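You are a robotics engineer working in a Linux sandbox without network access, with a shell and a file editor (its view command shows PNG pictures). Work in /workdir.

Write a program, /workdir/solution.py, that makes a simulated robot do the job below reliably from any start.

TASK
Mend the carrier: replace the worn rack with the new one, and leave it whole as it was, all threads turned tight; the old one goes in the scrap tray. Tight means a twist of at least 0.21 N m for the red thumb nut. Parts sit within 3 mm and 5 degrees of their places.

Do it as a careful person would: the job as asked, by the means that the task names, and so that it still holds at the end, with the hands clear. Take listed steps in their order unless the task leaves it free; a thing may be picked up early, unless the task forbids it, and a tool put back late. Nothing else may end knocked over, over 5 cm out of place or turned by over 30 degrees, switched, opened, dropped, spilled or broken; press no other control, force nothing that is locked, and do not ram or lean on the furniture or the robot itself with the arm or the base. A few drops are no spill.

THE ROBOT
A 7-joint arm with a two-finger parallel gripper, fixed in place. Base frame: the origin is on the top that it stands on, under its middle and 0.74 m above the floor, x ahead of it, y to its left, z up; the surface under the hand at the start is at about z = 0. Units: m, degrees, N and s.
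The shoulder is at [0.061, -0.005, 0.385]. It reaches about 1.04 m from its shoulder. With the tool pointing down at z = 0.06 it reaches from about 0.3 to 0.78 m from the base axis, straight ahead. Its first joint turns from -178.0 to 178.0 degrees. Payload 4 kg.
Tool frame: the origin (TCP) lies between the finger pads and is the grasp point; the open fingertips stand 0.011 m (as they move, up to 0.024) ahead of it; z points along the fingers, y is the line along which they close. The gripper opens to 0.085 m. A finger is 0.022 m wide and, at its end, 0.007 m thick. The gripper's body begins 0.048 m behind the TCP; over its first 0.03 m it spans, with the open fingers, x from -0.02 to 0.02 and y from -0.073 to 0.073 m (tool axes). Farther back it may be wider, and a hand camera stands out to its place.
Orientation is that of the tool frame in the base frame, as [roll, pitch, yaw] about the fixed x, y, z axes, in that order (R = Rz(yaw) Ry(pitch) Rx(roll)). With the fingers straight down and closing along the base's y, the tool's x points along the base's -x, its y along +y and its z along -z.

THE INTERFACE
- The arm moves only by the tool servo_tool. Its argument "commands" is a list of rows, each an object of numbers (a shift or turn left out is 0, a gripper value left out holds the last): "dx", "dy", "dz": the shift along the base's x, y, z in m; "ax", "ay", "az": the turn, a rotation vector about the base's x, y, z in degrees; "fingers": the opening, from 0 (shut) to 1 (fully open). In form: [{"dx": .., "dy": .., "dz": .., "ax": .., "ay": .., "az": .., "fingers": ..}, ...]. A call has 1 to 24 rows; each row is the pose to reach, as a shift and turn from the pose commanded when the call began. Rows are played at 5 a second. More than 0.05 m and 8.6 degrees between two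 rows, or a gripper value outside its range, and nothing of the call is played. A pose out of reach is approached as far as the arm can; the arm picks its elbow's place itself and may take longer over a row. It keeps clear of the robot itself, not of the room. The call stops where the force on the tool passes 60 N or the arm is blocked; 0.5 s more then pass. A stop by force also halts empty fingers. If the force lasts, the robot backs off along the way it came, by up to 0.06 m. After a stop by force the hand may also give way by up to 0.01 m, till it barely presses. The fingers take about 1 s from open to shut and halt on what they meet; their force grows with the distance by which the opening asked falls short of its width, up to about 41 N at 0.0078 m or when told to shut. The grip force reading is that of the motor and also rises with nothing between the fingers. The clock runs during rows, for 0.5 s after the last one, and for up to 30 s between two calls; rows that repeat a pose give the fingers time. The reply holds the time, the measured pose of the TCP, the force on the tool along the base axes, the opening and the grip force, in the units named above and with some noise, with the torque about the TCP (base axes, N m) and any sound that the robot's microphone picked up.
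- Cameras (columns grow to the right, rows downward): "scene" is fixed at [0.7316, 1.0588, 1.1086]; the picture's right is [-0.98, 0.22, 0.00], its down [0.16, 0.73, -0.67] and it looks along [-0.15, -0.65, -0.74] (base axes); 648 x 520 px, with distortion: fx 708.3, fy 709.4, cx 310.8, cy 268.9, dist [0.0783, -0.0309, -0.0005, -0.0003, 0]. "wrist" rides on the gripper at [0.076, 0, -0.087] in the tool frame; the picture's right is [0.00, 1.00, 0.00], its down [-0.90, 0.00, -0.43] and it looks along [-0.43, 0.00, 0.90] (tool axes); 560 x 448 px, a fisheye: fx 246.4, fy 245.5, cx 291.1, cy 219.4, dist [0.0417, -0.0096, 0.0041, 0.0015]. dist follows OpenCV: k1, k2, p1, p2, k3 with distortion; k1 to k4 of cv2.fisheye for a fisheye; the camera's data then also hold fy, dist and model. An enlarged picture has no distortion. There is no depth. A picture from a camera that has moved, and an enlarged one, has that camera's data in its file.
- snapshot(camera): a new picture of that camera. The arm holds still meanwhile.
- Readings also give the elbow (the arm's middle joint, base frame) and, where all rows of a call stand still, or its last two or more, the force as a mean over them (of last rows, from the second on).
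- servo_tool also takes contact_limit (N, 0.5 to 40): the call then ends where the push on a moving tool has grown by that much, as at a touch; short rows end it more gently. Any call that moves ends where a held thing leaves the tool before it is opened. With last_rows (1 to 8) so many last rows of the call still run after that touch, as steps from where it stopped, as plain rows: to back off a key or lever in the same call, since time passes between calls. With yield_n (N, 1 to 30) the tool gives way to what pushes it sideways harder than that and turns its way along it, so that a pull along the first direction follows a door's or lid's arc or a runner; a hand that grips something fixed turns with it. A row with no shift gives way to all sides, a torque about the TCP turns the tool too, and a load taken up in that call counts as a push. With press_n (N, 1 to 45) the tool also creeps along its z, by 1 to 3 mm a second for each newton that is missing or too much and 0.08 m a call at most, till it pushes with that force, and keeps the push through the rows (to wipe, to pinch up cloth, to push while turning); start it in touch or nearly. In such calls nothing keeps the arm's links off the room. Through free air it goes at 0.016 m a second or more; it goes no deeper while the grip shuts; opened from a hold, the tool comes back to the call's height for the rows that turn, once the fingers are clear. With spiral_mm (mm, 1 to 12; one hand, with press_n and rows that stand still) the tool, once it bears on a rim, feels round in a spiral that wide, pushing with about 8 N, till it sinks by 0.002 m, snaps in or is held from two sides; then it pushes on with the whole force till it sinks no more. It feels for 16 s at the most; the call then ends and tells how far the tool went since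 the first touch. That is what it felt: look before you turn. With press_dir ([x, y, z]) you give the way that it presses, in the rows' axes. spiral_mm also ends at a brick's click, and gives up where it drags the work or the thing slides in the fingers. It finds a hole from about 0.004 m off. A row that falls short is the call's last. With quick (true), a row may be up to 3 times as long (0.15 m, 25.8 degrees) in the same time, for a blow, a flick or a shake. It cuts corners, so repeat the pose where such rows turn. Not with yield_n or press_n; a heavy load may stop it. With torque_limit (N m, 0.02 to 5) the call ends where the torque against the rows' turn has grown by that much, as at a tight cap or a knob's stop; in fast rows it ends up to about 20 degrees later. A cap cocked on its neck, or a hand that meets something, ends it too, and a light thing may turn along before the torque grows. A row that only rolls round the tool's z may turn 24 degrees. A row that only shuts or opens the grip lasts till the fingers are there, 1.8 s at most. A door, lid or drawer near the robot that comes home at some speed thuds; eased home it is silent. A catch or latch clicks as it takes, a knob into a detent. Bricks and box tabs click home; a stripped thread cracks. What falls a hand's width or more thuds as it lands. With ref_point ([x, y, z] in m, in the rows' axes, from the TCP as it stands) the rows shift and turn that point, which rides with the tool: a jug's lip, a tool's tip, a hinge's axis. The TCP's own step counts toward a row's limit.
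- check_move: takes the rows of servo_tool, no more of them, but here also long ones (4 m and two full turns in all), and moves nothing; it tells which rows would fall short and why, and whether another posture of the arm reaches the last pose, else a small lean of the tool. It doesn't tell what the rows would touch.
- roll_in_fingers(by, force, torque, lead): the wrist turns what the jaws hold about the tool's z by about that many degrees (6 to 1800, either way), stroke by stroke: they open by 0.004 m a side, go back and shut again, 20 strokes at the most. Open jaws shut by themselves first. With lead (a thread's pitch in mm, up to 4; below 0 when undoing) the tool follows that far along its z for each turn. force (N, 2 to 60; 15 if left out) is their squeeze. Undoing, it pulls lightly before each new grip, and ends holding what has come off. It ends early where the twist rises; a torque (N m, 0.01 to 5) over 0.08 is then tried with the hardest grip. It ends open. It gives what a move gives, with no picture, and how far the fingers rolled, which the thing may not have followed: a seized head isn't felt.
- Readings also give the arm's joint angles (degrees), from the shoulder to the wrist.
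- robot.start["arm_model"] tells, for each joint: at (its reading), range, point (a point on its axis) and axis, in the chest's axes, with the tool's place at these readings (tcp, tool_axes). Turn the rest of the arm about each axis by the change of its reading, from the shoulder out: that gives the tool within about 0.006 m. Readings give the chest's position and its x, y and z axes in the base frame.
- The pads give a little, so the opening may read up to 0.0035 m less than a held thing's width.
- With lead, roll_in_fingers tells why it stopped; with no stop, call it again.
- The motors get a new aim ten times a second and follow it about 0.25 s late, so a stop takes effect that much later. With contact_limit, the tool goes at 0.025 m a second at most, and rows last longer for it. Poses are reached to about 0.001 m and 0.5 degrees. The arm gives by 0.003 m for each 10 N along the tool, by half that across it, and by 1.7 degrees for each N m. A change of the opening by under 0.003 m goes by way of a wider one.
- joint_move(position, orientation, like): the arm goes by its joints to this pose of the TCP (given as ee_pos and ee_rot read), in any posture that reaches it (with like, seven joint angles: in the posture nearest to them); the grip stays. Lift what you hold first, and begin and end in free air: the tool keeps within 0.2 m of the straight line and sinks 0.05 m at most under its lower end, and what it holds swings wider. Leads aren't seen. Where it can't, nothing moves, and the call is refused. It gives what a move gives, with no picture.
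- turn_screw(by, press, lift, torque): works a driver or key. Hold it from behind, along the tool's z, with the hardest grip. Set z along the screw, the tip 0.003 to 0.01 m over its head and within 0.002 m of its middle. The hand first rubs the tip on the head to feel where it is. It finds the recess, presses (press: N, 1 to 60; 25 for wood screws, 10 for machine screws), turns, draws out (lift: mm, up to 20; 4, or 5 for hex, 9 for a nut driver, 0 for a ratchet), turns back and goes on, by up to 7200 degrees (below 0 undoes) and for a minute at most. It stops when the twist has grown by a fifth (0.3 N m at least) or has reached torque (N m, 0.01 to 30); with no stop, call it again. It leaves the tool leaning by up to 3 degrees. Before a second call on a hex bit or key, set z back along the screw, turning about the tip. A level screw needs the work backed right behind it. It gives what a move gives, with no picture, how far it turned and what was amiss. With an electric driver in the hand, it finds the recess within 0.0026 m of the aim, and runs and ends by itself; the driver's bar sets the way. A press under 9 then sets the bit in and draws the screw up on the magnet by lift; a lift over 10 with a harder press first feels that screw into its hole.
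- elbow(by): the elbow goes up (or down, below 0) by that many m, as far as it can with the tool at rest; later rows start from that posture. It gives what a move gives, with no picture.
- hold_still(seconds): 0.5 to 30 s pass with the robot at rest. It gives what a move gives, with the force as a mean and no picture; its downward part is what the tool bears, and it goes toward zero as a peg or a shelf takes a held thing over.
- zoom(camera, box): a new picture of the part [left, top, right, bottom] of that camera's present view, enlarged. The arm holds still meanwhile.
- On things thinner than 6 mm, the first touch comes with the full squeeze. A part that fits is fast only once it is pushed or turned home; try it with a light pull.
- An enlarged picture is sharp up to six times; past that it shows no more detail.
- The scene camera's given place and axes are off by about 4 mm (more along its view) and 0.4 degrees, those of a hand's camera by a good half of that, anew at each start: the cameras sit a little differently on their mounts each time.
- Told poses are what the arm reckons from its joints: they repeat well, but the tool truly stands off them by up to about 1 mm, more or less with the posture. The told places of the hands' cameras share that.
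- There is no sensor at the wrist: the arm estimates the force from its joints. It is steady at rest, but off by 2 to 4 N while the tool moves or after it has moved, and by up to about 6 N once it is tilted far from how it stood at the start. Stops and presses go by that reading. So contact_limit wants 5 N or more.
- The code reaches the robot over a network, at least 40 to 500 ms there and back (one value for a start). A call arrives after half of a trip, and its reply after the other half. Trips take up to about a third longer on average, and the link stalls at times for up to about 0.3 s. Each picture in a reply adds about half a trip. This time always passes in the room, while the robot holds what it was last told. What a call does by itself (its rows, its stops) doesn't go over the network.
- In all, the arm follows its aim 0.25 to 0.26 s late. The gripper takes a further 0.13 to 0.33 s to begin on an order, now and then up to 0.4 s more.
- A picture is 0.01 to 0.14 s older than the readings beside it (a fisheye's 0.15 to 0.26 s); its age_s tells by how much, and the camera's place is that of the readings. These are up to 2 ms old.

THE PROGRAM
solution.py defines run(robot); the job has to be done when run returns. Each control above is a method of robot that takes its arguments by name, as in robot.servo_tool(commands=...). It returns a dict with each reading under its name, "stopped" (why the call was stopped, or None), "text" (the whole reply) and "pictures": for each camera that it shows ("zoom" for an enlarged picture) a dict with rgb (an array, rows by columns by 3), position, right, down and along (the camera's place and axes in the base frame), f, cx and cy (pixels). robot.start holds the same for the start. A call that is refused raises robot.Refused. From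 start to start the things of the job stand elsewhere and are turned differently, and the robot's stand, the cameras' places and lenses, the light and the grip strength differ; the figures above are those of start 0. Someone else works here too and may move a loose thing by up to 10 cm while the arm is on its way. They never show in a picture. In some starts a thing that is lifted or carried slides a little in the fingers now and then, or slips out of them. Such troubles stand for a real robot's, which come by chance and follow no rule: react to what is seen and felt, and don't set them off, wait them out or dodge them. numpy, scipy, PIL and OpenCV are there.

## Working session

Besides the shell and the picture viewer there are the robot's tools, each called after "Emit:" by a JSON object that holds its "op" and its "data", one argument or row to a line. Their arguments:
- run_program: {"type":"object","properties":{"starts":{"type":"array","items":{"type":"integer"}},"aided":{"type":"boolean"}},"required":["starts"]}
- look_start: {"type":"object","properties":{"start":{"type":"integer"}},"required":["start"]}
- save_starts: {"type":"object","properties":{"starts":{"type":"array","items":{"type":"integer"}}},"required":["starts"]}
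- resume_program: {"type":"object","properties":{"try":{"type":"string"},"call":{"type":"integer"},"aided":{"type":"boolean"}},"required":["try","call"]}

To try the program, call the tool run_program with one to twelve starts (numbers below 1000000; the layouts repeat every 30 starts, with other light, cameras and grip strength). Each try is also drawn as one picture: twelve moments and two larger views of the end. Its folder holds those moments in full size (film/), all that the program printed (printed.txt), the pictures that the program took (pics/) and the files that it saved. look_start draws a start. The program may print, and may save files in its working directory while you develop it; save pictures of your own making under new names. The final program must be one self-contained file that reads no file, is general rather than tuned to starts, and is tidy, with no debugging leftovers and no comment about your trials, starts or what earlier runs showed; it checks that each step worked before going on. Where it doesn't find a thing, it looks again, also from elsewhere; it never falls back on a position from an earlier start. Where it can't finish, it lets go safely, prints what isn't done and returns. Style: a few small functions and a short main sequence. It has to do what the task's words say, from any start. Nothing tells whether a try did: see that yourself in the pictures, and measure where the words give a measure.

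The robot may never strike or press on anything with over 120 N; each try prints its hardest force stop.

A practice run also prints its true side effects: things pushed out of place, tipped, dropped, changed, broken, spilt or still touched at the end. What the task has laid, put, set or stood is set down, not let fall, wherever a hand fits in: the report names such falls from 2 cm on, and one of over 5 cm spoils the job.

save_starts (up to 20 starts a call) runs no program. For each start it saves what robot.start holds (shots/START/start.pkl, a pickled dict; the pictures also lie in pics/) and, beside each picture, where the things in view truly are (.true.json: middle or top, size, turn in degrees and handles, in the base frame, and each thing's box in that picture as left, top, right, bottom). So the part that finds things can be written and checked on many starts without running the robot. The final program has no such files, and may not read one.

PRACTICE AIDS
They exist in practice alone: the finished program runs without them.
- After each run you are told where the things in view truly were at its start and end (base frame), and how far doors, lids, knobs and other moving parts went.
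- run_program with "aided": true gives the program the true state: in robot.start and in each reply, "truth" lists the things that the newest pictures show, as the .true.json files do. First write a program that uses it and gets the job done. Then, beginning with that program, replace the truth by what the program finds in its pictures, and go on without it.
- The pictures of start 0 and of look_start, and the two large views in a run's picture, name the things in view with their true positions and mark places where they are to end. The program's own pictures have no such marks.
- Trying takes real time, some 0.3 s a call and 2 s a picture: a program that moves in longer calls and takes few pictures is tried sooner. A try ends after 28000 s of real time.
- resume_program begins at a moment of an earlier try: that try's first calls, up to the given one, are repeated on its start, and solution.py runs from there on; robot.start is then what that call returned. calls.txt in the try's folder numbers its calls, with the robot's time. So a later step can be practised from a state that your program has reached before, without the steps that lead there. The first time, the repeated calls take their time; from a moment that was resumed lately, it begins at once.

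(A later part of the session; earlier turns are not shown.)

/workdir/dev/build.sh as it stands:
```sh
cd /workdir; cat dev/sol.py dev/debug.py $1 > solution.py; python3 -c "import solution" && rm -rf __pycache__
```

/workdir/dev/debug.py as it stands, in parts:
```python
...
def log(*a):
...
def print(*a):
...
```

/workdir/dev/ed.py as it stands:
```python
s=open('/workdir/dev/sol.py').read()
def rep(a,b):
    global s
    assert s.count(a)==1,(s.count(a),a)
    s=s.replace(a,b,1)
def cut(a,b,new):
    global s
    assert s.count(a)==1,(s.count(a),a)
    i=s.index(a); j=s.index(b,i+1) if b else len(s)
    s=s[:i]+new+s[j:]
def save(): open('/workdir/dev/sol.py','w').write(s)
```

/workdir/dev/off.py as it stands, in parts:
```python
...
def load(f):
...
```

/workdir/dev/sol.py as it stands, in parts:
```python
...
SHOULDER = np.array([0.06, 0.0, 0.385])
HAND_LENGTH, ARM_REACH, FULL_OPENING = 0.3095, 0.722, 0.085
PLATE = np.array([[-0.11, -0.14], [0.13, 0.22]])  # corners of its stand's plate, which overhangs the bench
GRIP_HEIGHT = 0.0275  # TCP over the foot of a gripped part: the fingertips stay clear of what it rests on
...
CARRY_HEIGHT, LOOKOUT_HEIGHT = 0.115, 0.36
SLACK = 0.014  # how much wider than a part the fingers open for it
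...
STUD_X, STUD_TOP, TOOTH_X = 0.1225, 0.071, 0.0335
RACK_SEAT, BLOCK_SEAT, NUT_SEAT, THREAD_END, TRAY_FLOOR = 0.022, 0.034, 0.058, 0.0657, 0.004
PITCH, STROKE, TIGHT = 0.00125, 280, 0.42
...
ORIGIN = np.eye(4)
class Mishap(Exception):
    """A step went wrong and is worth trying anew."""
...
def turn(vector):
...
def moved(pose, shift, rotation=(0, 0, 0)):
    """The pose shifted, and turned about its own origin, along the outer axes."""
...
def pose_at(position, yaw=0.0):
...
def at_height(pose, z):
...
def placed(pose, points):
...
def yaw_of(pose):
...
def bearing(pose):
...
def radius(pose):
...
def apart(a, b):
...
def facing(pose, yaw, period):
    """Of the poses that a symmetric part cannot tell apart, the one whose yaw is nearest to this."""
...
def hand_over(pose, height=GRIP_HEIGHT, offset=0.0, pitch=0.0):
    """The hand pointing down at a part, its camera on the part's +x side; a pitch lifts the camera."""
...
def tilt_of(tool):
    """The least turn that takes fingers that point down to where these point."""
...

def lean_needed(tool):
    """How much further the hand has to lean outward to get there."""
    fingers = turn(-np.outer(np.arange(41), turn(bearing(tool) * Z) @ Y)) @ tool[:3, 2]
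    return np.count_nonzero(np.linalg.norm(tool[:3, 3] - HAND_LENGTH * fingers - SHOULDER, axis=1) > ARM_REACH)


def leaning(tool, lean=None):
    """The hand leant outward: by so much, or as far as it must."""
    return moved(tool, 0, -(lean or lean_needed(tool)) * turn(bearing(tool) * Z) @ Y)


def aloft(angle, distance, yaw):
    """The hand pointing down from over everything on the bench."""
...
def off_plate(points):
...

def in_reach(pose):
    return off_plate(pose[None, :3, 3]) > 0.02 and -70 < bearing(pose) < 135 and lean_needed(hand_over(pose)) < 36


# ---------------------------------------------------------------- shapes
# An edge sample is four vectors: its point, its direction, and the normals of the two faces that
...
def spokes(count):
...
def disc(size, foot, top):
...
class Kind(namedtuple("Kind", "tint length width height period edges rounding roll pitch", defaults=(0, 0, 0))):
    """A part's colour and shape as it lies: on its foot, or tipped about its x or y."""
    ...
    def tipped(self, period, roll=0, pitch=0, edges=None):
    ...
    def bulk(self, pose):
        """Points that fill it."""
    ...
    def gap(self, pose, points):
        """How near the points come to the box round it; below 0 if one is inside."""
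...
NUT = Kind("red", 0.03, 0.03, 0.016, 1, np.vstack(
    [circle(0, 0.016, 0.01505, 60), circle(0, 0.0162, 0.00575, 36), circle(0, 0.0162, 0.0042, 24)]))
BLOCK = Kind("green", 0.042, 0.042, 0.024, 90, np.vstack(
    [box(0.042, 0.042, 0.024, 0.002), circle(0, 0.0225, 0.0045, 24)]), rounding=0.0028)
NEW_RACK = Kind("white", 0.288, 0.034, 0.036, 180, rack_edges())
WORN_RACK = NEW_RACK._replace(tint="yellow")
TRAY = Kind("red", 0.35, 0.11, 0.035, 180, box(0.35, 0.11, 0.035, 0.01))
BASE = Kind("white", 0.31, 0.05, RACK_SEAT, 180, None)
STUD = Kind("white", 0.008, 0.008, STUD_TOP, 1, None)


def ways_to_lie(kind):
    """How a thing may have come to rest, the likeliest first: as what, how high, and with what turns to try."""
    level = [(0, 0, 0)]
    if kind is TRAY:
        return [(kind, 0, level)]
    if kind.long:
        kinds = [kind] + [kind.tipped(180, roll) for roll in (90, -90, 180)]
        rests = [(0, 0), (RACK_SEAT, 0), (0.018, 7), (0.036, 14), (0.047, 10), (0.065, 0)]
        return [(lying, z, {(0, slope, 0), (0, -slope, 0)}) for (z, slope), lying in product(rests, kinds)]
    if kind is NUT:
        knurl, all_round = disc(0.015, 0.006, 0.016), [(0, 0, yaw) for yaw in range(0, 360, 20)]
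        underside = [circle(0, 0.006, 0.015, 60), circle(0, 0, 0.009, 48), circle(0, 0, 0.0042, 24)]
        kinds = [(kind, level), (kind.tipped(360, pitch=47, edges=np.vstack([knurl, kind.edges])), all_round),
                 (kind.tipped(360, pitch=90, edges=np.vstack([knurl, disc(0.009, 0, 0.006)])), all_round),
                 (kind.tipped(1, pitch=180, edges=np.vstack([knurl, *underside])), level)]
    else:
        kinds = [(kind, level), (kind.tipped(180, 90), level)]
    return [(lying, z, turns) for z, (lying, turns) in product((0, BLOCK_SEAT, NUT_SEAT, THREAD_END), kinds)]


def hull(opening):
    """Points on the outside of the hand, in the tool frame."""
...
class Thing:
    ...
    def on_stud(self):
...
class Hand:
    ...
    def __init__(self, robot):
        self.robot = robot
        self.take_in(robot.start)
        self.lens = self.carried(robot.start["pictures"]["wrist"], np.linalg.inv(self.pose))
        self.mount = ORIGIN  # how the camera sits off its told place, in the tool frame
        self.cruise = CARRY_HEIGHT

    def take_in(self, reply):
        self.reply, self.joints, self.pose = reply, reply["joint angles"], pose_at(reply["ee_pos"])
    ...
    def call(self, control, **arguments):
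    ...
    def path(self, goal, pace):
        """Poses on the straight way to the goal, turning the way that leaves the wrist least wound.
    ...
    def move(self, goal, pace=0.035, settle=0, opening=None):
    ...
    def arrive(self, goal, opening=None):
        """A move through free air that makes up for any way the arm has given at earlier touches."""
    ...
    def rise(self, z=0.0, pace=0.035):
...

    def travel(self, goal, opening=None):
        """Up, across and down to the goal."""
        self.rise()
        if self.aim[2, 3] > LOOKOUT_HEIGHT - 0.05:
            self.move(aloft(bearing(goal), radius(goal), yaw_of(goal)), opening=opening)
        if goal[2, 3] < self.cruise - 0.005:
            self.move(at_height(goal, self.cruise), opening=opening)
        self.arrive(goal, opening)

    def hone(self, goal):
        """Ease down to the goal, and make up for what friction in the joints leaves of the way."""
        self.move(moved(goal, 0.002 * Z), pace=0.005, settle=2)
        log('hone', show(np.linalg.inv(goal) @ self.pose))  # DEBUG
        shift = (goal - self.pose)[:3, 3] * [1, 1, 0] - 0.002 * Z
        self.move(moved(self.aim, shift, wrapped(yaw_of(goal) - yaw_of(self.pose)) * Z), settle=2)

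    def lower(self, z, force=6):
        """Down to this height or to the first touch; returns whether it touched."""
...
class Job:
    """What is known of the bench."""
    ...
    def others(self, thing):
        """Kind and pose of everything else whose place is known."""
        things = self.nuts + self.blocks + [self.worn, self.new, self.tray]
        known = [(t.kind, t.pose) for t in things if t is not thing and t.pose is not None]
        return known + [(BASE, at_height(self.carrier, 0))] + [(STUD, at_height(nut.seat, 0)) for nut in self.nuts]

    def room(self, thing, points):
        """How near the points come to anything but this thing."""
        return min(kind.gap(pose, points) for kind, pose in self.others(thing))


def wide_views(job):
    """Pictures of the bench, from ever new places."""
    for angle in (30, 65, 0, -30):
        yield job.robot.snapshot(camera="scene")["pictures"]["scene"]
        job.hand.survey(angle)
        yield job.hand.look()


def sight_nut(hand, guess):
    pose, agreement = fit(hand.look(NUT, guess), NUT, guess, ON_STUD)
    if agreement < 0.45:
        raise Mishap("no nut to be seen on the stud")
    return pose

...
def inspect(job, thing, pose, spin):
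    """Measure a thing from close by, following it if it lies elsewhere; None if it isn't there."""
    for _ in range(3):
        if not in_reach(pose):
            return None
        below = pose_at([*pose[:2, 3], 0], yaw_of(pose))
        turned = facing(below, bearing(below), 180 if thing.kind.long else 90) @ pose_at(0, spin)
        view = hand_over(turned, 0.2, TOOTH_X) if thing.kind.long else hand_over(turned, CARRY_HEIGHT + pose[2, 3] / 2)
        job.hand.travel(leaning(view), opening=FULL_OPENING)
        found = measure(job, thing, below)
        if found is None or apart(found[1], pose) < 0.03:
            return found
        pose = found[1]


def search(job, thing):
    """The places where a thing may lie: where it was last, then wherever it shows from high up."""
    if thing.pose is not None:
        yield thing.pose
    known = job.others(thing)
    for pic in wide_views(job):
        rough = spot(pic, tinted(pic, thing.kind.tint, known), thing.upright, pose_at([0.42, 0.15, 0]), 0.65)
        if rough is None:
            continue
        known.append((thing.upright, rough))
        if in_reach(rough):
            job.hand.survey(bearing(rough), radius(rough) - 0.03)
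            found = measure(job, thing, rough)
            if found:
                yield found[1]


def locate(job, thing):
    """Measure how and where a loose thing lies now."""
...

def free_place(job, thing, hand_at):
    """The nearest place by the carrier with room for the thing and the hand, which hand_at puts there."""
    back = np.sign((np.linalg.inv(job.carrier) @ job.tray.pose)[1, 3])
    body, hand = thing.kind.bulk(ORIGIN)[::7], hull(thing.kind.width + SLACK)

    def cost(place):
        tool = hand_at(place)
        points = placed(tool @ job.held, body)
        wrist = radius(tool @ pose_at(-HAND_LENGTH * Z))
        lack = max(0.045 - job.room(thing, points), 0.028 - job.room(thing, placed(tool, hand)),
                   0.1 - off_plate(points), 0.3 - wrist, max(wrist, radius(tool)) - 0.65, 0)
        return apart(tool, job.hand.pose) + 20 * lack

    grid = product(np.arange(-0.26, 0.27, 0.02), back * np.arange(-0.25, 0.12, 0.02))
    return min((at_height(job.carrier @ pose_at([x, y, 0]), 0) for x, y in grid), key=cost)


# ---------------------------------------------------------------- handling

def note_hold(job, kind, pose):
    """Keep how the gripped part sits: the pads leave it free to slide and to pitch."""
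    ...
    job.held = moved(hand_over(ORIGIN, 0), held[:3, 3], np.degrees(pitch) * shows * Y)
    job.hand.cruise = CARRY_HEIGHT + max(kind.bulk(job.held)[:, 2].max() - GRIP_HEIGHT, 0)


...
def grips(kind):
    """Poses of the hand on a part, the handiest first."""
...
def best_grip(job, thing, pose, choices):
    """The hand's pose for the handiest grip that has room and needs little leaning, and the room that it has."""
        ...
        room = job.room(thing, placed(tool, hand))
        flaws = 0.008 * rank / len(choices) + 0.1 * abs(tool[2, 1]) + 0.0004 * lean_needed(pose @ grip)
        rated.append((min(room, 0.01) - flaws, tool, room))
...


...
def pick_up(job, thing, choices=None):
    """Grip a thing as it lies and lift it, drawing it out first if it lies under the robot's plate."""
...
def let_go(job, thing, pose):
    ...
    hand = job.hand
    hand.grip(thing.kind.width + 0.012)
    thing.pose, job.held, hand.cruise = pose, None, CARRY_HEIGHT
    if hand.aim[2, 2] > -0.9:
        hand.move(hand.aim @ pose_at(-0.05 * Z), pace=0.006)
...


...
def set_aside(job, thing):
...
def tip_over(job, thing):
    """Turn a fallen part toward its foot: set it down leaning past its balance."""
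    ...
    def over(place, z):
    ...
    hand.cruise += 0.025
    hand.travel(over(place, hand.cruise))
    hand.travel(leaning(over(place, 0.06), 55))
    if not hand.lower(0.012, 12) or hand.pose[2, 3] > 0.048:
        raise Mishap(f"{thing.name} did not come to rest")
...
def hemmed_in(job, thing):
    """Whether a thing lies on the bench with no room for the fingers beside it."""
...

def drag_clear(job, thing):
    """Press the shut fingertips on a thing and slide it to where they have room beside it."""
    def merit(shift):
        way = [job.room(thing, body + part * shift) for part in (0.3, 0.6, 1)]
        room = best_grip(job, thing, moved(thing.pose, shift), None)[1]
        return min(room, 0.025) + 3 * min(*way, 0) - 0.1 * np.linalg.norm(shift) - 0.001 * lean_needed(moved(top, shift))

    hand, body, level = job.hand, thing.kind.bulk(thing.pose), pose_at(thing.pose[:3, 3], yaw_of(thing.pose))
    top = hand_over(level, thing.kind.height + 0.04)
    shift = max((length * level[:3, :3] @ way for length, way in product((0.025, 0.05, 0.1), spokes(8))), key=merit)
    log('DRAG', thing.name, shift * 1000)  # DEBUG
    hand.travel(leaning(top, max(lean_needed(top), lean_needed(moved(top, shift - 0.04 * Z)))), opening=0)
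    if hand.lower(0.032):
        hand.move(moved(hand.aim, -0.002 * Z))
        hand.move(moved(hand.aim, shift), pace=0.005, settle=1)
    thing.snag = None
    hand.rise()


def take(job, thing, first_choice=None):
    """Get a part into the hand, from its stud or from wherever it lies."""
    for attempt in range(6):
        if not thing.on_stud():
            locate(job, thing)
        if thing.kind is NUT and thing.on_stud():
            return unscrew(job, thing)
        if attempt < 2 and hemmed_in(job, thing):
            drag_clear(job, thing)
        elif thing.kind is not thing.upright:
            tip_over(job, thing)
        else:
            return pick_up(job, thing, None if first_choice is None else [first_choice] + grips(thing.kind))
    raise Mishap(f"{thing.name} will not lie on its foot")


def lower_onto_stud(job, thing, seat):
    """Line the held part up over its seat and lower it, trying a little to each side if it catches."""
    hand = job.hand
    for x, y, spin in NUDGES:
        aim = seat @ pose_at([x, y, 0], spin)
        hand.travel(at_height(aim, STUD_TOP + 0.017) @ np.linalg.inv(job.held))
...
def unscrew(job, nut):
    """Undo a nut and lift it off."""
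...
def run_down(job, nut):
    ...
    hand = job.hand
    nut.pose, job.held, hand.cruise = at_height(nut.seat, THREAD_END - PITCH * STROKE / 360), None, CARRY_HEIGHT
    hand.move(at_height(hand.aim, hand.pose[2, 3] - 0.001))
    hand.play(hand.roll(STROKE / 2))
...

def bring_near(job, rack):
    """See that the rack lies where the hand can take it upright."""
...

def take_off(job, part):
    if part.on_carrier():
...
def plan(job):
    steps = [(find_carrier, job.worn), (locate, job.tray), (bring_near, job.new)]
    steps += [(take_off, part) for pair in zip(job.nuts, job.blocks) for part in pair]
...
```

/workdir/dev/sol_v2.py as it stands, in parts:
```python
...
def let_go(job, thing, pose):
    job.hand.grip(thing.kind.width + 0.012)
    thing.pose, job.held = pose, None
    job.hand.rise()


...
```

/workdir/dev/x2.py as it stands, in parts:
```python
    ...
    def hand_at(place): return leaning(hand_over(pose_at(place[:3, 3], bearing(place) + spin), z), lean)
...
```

View /workdir/dev/m_back.png

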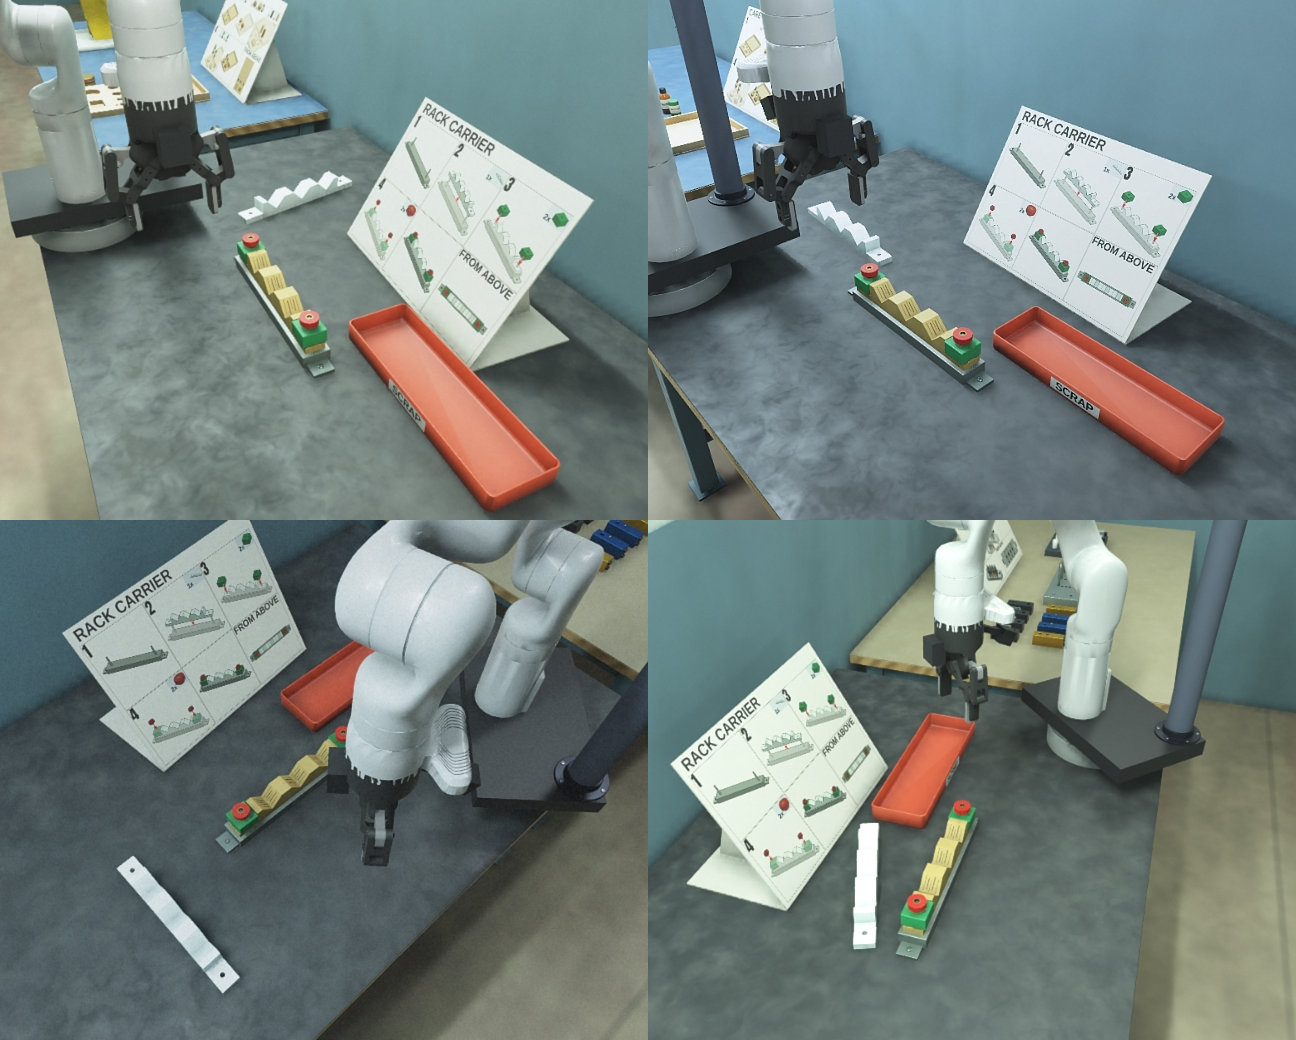

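```bash
cd /workdir && cp dev/sol.py dev/sol_v5.py && python3 - <<'E'
exec(open('dev/ed.py').read())
rep('''HAND_LENGTH, ARM_REACH, FULL_OPENING = 0.3095, 0.722, 0.085
''','''HAND_LENGTH, FULL_OPENING = 0.3095, 0.085
LEAST_REACH, ARM_REACH = 0.25, 0.722  # of the wrist
FINGERTIPS = np.array([[0.011, 0.05, 0.024]])  # at their widest and longest, in the tool frame
''')
cut('def lean_needed(tool):','def leaning(','''def lean_needed(tool):
    """How much further the hand has to lean outward to get there; below 0 if it has to lean inward."""
    leans = np.outer(np.arange(41), turn(bearing(tool) * Z) @ Y)
    out, back = (tool[:3, 3] - HAND_LENGTH * turn(way * leans) @ tool[:3, 2] - SHOULDER for way in (-1, 1))
    return (np.count_nonzero(np.linalg.norm(out, axis=1) > ARM_REACH)
            - np.count_nonzero(np.linalg.norm(back[:, :2], axis=1) < LEAST_REACH))


''')
cut('def in_reach(pose):','# ---------------------------------------------------------------- shapes','')
rep('''STUD = Kind("white", 0.008, 0.008, STUD_TOP, 1, None)
''','''STUD = Kind("white", 0.008, 0.008, STUD_TOP, 1, None)
STAND = Kind("black", *(PLATE[1] - PLATE[0] + 0.016), 0.07, 180, None)
''')
rep('''    level = [(0, 0, 0)]
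''','''    level, all_round = [(0, 0, 0)], [(0, 0, yaw) for yaw in range(0, 360, 20)]
''')
rep('''        knurl, all_round = disc(0.015, 0.006, 0.016), [(0, 0, yaw) for yaw in range(0, 360, 20)]
''','''        knurl = disc(0.015, 0.006, 0.016)
''')
rep('''        kinds = [(kind, level), (kind.tipped(180, 90), level)]
''','''        kinds = [(kind, level), (kind.tipped(180, 90), level), (kind.tipped(360, pitch=45), all_round)]
''')
rep('''        self.cruise = CARRY_HEIGHT

    def take_in''','''        self.bear()

    def bear(self, points=FINGERTIPS):
        """Keep how high the hand has to go with its load, and how far that stands out to the side."""
        self.cruise = CARRY_HEIGHT + max(points[:, 2].max() - GRIP_HEIGHT, 0)
        self.span = np.linalg.norm(points[:, :2], axis=1).max()

    def take_in''')
cut('    def travel(self','    def hone(','''    def travel(self, goal, opening=None):
        """Up, across and down to the goal; higher up if the way leads past the robot's plate."""
        way = np.linspace(self.aim[:3, 3], goal[:3, 3], 30)
        height = self.cruise + 0.04 * (off_plate(way) < self.span + 0.015)
        self.rise(height)
        if self.aim[2, 3] > LOOKOUT_HEIGHT - 0.05:
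            self.move(aloft(bearing(goal), radius(goal), yaw_of(goal)), opening=opening)
        if goal[2, 3] < height - 0.005:
            self.move(at_height(goal, height), opening=opening)
        self.arrive(goal, opening)

''')
rep('''        return known + [(BASE, at_height(self.carrier, 0))] + [(STUD, at_height(nut.seat, 0)) for nut in self.nuts]
''','''        fixed = [(BASE, at_height(self.carrier, 0)), (STAND, pose_at([*PLATE.mean(0), 0.04]))]
        return known + fixed + [(STUD, at_height(nut.seat, 0)) for nut in self.nuts]
''')
rep('''        return min(kind.gap(pose, points) for kind, pose in self.others(thing))

''','''        return min(kind.gap(pose, points) for kind, pose in self.others(thing))

    def depth(self, points):
        """How far the points lie behind the carrier: on the tray's side, toward the leaflet and the wall."""
        across = (points - self.carrier[:3, 3]) @ self.carrier[:3, 1]
        if self.tray.pose is None:
            return np.abs(across)
        return across * np.sign((self.tray.pose - self.carrier)[:3, 3] @ self.carrier[:3, 1])

    def in_reach(self, pose):
        """Whether the hand can get to a place and to the lookout over it."""
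        places = np.array([pose, aloft(bearing(pose), radius(pose), 0)])[:, :3, 3]
        clear = off_plate(places) > 0.02 and self.depth(places).max() < 0.33
        return clear and -70 < bearing(pose) < 135 and abs(lean_needed(hand_over(pose))) < 36

''')
rep('for angle in (30, 65, 0, -30):','for angle in (30, 65, 0, -15):')
rep('if not in_reach(pose):','if not job.in_reach(pose):')
rep('if in_reach(rough):','if job.in_reach(rough):')
cut('def free_place(','# ---------------------------------------------------------------- handling','''def free_place(job, thing, hand_at):
    """The nearest place by the carrier with room for the thing and the hand, which hand_at puts there."""
    body, hand = thing.kind.bulk(ORIGIN)[::7], hull(thing.kind.width + SLACK)

    def cost(place):
        tool = hand_at(place)
        points, wrist = placed(tool @ job.held, body), radius(tool @ pose_at(-HAND_LENGTH * Z))
        room = min(job.room(thing, points) - 0.017, job.room(thing, placed(tool, hand)))
        awkward = max(0.028 - room, max(wrist, radius(tool)) - 0.65, 0.12 - off_plate(points), 0)
        unsafe = max(0.008 - room, 0.32 - wrist, job.depth(points).max() - 0.16, -job.depth(points).min() - 0.27, 0)
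        return apart(tool, job.hand.pose) + 20 * awkward + 100 * unsafe

    grid = product(np.arange(-0.34, 0.35, 0.02), np.arange(-0.25, 0.26, 0.02))
    return min((at_height(job.carrier @ pose_at([x, y, 0]), 0) for x, y in grid), key=cost)


''')
rep('''    job.hand.cruise = CARRY_HEIGHT + max(kind.bulk(job.held)[:, 2].max() - GRIP_HEIGHT, 0)
''','''    job.hand.bear(kind.bulk(job.held))
''')
rep('0.0004 * lean_needed(pose @ grip)','0.0004 * abs(lean_needed(pose @ grip))')
rep('''    thing.pose, job.held, hand.cruise = pose, None, CARRY_HEIGHT
''','''    thing.pose, job.held = pose, None
    hand.bear()
''')
rep('''    hand.travel(over(place, hand.cruise))
''','''    hand.travel(over(place, hand.cruise))
    hand.call("elbow", by=0.3)
''')
cut('def drag_clear(','def lower_onto_stud(','''def drag_clear(job, thing):
    """Press the shut fingertips on a thing and slide it to where they have room beside it."""
    def lean(shift):
        return lean_needed(moved(top, shift - 0.04 * Z))

    def merit(shift):
        way = [job.room(thing, body + part * shift) for part in (0.3, 0.6, 1)]
        room = best_grip(job, thing, moved(thing.pose, shift), None)[1]
        return min(room, 0.025) + 3 * min(*way, 0) - 0.1 * np.linalg.norm(shift) - 0.001 * abs(lean(shift))

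    hand, body = job.hand, thing.kind.bulk(thing.pose)
    level = facing(pose_at(thing.pose[:3, 3], yaw_of(thing.pose)), bearing(thing.pose), 90)
    top = hand_over(level, thing.kind.height + 0.04)
    shift = max((length * level[:3, :3] @ way for length, way in product((0.025, 0.05, 0.1), spokes(8))), key=merit)
    log('DRAG', thing.name, shift * 1000)  # DEBUG
    hand.travel(leaning(top, max(lean(0), lean(shift), key=abs)), opening=0)
    if hand.lower(0.032):
        hand.move(moved(hand.aim, -0.002 * Z))
        hand.move(moved(hand.aim, shift), pace=0.005, settle=1)
    thing.snag = None
    hand.rise()


def make_ready(job, thing):
    """See that a part lies on its foot, where the hand can take it from straight above."""
    for attempt in range(7):
        if not thing.on_stud():
            locate(job, thing)
        if attempt < 2 and hemmed_in(job, thing):
            drag_clear(job, thing)
        elif thing.kind is not thing.upright:
            tip_over(job, thing)
        elif thing.on_stud() or np.linalg.norm(tilt_of(best_grip(job, thing, thing.pose, None)[0])) < 2.5:
            return
        else:
            pick_up(job, thing)
            set_aside(job, thing)
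    raise Mishap(f"{thing.name} will not lie on its foot")


def take(job, thing, first_choice=None):
    """Get a part into the hand, from its stud or from wherever it lies."""
    make_ready(job, thing)
    if thing.kind is NUT and thing.on_stud():
        unscrew(job, thing)
    else:
        pick_up(job, thing, None if first_choice is None else [first_choice] + grips(thing.kind))


''')
rep('''    nut.pose, job.held, hand.cruise = at_height(nut.seat, THREAD_END - PITCH * STROKE / 360), None, CARRY_HEIGHT
''','''    nut.pose, job.held = at_height(nut.seat, THREAD_END - PITCH * STROKE / 360), None
    hand.bear()
''')
cut('def bring_near(','def take_off(','')
rep('(bring_near, job.new)','(make_ready, job.new)')
rep('''    hand.cruise = CARRY_HEIGHT
    hand.rise(CARRY_HEIGHT + 0.03''','''    hand.bear()
    hand.rise(CARRY_HEIGHT + 0.03''')
save()
E
grep -n "cruise" dev/sol.py; sh dev/build.sh dev/x3.py; cat dev/off.py | head -40
```

```text
424:        self.cruise = CARRY_HEIGHT + max(points[:, 2].max() - GRIP_HEIGHT, 0)
491:        if self.aim[2, 3] < max(z, self.cruise) - 0.004:
492:            self.move(leaning(at_height(self.aim, max(z, self.cruise))), pace)
507:        height = self.cruise + 0.04 * (off_plate(way) < self.span + 0.015)
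866:    hand.travel(at_height(place @ np.linalg.inv(job.held), hand.cruise))
889:    hand.cruise += 0.025
890:    hand.travel(over(place, hand.cruise))
import sys, glob, pickle, cv2, numpy as np
sys.path.insert(0,'/workdir/dev')
import sol
from sol import *
np.set_printoptions(precision=2, suppress=True, linewidth=200)
sol.log=lambda *a:None; sol.log_fit=lambda *a:None; sol.show=lambda p:None
_J={}
def load(f):
    cam,tint,length,pose,ts=pickle.load(open(f,'rb'))[:5]
    d,n=f.rsplit('/',1); call=int(n[:-4].split('_')[1])
    import json
    if d not in _J: _J[d]=[(j,json.load(open(j))) for j in sorted(glob.glob(f'{d}/pics/*.json')) if 'true' not in j]
    c=[(abs(J['cx']-cam['cx'])+abs(J['cy']-cam['cy'])+100*np.linalg.norm(np.array(J['position'])-cam['position'])+1e-3*abs(int(j.split('/')[-1][:3])-1.16*call),j) for j,J in _J[d] if int(j.split('/')[-1][:3])>call]
    g=min(c)[1][:-4]+'png'
    cam['rgb']=cv2.imread(g)[:,:,::-1].copy()
    return cam,tint,length,pose,ts
def draw(pic,kind,pose):
    im=pic['rgb'][:,:,::-1].copy()
    for p in outline(pic,kind,pose)[1]: cv2.circle(im,tuple(np.round(p*16).astype(int)),16,(255,0,0),-1,cv2.LINE_AA,4)
    return im
```

```bash
cd /workdir && python3 - <<'E'
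exec(open('dev/ed.py').read())
cut('def free_place(','# ---------------------------------------------------------------- handling','''def free_place(job, thing, hand_at):
    """The nearest place by the carrier with room for the thing and the hand, which hand_at puts there."""
    bulk, shell = thing.kind.bulk(job.held)[::7], hull(thing.kind.width + SLACK)

    def cost(place):
        tool = hand_at(place)
        body, hand, wrist = placed(tool, bulk), placed(tool, shell), radius(tool @ pose_at(-HAND_LENGTH * Z))
        room = min(job.room(thing, body) - 0.017, job.room(thing, hand))
        off_bench = max(job.depth(body).max() - 0.16, job.depth(hand).max() - 0.2, -job.depth(body).min() - 0.27)
        awkward = max(0.028 - room, max(wrist, radius(tool)) - 0.65, 0.12 - off_plate(body), 0)
        unsafe = max(0.008 - room, 0.32 - wrist, off_bench, 0)
        return apart(tool, job.hand.pose) + 20 * awkward + 100 * unsafe

    grid = product(np.arange(-0.34, 0.35, 0.02), np.arange(-0.25, 0.26, 0.02))
    return min((at_height(job.carrier @ pose_at([x, y, 0]), 0) for x, y in grid), key=cost)


''')
save()
E
cat > /tmp/fp.py <<'E'
import sys,time,json,glob; sys.path.insert(0,'/workdir/dev')
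from off import *
class H: pass
for s in (0,1,7,11,13,17,21,18,12):
    T={}
    for f in sorted(glob.glob(f'/workdir/shots/{s}/pics/*.true.json')):
        d=json.load(open(f))
        for t in (d if isinstance(d,list) else d.get('things',d)): T.setdefault(t['name'],t)
    job=Job.__new__(Job); job.hand=H()
    c=T['worn rack']; car=pose_at([*c['centre'][:2],RACK_SEAT],c['yaw']); car=facing(car,bearing(car),180); job.carrier=car
    job.nuts=[Thing('n',NUT) for _ in 'ab']; job.blocks=[Thing('b',BLOCK) for _ in 'ab']
    for x,n,b in zip((-STUD_X,STUD_X),job.nuts,job.blocks):
        n.pose=n.seat=at_height(car@pose_at(x*X),NUT_SEAT); b.pose=b.seat=at_height(n.pose,BLOCK_SEAT)
    job.worn=Thing('w',WORN_RACK,car,car); job.new=Thing('n',NEW_RACK,pose_at([*T['rack']['centre'][:2],0],T['rack']['yaw']),car)
    job.tray=Thing('t',TRAY,pose_at([*T['mend scrap']['top'][:2],0],T['mend scrap']['yaw']))
    out=f'{s}:'
    t0=time.time()
    for th in (job.nuts[0],job.blocks[0],job.nuts[1],job.blocks[1]):
        job.hand.pose=hand_over(th.pose); job.held=hand_over(ORIGIN)
        job.held=np.linalg.inv(hand_over(ORIGIN))
        p=free_place(job,th,lambda p:p@np.linalg.inv(job.held)); th.pose=p
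        out+=f" {np.round((np.linalg.inv(car)@p)[0,3],2)},{job.depth(p[None,:3,3])[0]:.2f}"
    for th,spin in ((job.nuts[0],0),(job.new,90),(job.worn,-90)):
        job.hand.pose=hand_over(car); job.held=np.linalg.inv(hand_over(ORIGIN,offset=TOOTH_X*th.kind.long))
        over=lambda place,z: hand_over(pose_at(place[:3,3],bearing(place)+spin),z)
        f=lambda p: leaning(over(p,0.03),55)
        p=free_place(job,th,f); tool=f(p)
        out+=f" | {np.round((np.linalg.inv(car)@p)[0,3],2)},{job.depth(p[None,:3,3])[0]:.2f} r {radius(p):.2f} room {job.room(th,placed(tool,hull(0.05))):.3f} {job.room(th,th.kind.bulk(tool@job.held)):.3f}"
    print(out, f'{(time.time()-t0)/7:.1f}s', job.in_reach(job.new.pose), job.in_reach(job.tray.pose))
E
python3 /tmp/fp.py
```

```text
0: -0.1,-0.13 -0.04,0.11 0.12,-0.13 0.12,0.11 | 0.2,-0.19 r 0.63 room 0.031 0.072 | 0.2,-0.07 r 0.64 room 0.014 0.006 | 0.16,-0.11 r 0.60 room 0.001 -0.011 0.7s True True
1: -0.04,-0.13 -0.04,0.11 0.22,0.01 0.16,-0.11 | 0.16,0.13 r 0.59 room 0.026 0.088 | 0.28,-0.05 r 0.66 room 0.011 0.023 | 0.24,0.05 r 0.64 room 0.003 0.002 0.6s True True
7: -0.16,0.11 -0.06,-0.13 0.22,-0.01 0.16,-0.11 | 0.22,-0.21 r 0.59 room 0.027 0.075 | 0.3,-0.09 r 0.69 room 0.014 0.026 | 0.28,-0.15 r 0.66 room 0.014 0.008 0.6s True True
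11: -0.04,0.11 0.0,-0.13 0.22,-0.05 0.12,-0.13 | 0.28,-0.15 r 0.61 room 0.030 0.084 | 0.28,-0.11 r 0.61 room 0.029 0.024 | 0.26,-0.11 r 0.59 room 0.012 0.006 0.7s True True
13: -0.16,-0.11 -0.06,-0.13 0.16,-0.11 0.06,-0.13 | 0.1,-0.25 r 0.59 room 0.037 0.087 | 0.18,-0.07 r 0.66 room 0.008 -0.001 | 0.22,-0.05 r 0.71 room 0.009 0.014 0.7s True True
17: -0.16,-0.11 -0.06,-0.13 0.16,-0.11 0.1,0.11 | 0.1,-0.19 r 0.58 room 0.036 0.055 | 0.18,-0.07 r 0.66 room 0.011 -0.001 | 0.16,-0.01 r 0.65 room -0.007 -0.008 0.6s True True
21: -0.04,-0.13 -0.04,0.11 0.22,0.01 0.16,-0.11 | 0.2,0.13 r 0.64 room 0.025 0.081 | 0.28,-0.03 r 0.67 room 0.015 0.018 | 0.16,0.01 r 0.56 room -0.007 -0.004 0.6s True True
18: -0.16,0.11 -0.06,-0.13 0.22,-0.01 0.16,-0.11 | 0.22,-0.21 r 0.59 room 0.027 0.075 | 0.3,-0.09 r 0.69 room 0.014 0.026 | 0.28,-0.15 r 0.66 room 0.014 0.008 0.9s True True
12: -0.04,-0.13 0.06,-0.13 0.22,-0.01 0.16,-0.11 | 0.22,-0.21 r 0.61 room 0.026 0.077 | 0.28,-0.05 r 0.66 room 0.009 0.024 | 0.26,-0.05 r 0.64 room 0.009 0.006 0.9s True True
```

```bash
cd /workdir && python3 - <<'E'
exec(open('dev/ed.py').read())
rep('''        awkward = max(0.028 - room, max(wrist, radius(tool)) - 0.65, 0.12 - off_plate(body), 0)
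        unsafe = max(0.008 - room, 0.32 - wrist, off_bench, 0)
''','''        awkward = max(0.028 - room, 0.33 - wrist, (radius(tool) - 0.65) / 3, 0.12 - off_plate(body), 0)
        unsafe = max(0.008 - room, 0.3 - wrist, wrist - 0.66, radius(tool) - 0.83, off_bench, 0)
''')
rep('np.arange(-0.34, 0.35, 0.02)','np.arange(-0.38, 0.39, 0.02)')
save()
E
python3 /tmp/fp.py
```

```text
0: -0.1,-0.13 -0.04,0.11 0.12,-0.13 0.12,0.11 | 0.2,-0.19 r 0.63 room 0.031 0.072 | 0.2,-0.07 r 0.64 room 0.014 0.006 | 0.38,-0.09 r 0.82 room 0.017 0.010 1.0s True True
1: -0.04,-0.13 -0.04,0.11 0.22,0.01 0.16,-0.11 | 0.16,0.13 r 0.59 room 0.026 0.088 | 0.3,-0.05 r 0.68 room 0.020 0.043 | 0.24,0.05 r 0.64 room 0.003 0.002 0.7s True True
7: -0.16,0.11 -0.06,-0.13 0.22,-0.01 0.16,-0.11 | 0.22,-0.21 r 0.59 room 0.027 0.075 | 0.3,-0.09 r 0.69 room 0.014 0.026 | 0.3,-0.15 r 0.68 room 0.019 0.026 0.9s True True
11: -0.04,0.11 0.02,-0.13 0.22,-0.05 0.12,-0.13 | 0.28,-0.15 r 0.61 room 0.030 0.084 | 0.28,-0.11 r 0.61 room 0.029 0.024 | 0.26,-0.11 r 0.59 room 0.012 0.006 0.9s True True
13: -0.12,-0.13 -0.02,-0.13 0.16,-0.11 0.08,-0.11 | 0.1,-0.23 r 0.58 room 0.034 0.084 | 0.24,-0.15 r 0.72 room 0.011 0.048 | 0.22,-0.05 r 0.71 room 0.009 0.014 1.2s True True
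17: -0.12,-0.13 -0.02,-0.13 0.16,-0.11 0.1,0.11 | 0.14,-0.19 r 0.62 room 0.030 0.050 | 0.24,-0.15 r 0.72 room 0.011 0.048 | 0.26,0.05 r 0.77 room -0.001 -0.007 1.3s True True
21: -0.04,-0.13 -0.04,0.11 0.22,-0.01 0.16,-0.11 | 0.2,0.13 r 0.64 room 0.025 0.081 | 0.3,-0.05 r 0.69 room 0.017 0.040 | 0.36,-0.09 r 0.74 room -0.001 -0.000 1.0s True True
18: -0.16,0.11 -0.06,-0.13 0.22,-0.01 0.16,-0.11 | 0.22,-0.21 r 0.59 room 0.027 0.075 | 0.3,-0.09 r 0.69 room 0.014 0.026 | 0.3,-0.15 r 0.68 room 0.019 0.026 1.2s True True
12: -0.04,-0.13 0.06,-0.13 0.22,-0.01 0.16,-0.11 | 0.22,-0.21 r 0.61 room 0.026 0.077 | 0.3,-0.07 r 0.68 room 0.017 0.045 | 0.3,-0.07 r 0.68 room 0.017 0.045 1.0s True True
```

```bash
cd /workdir && sh dev/build.sh dev/x3.py
```

```text
(no output)
```

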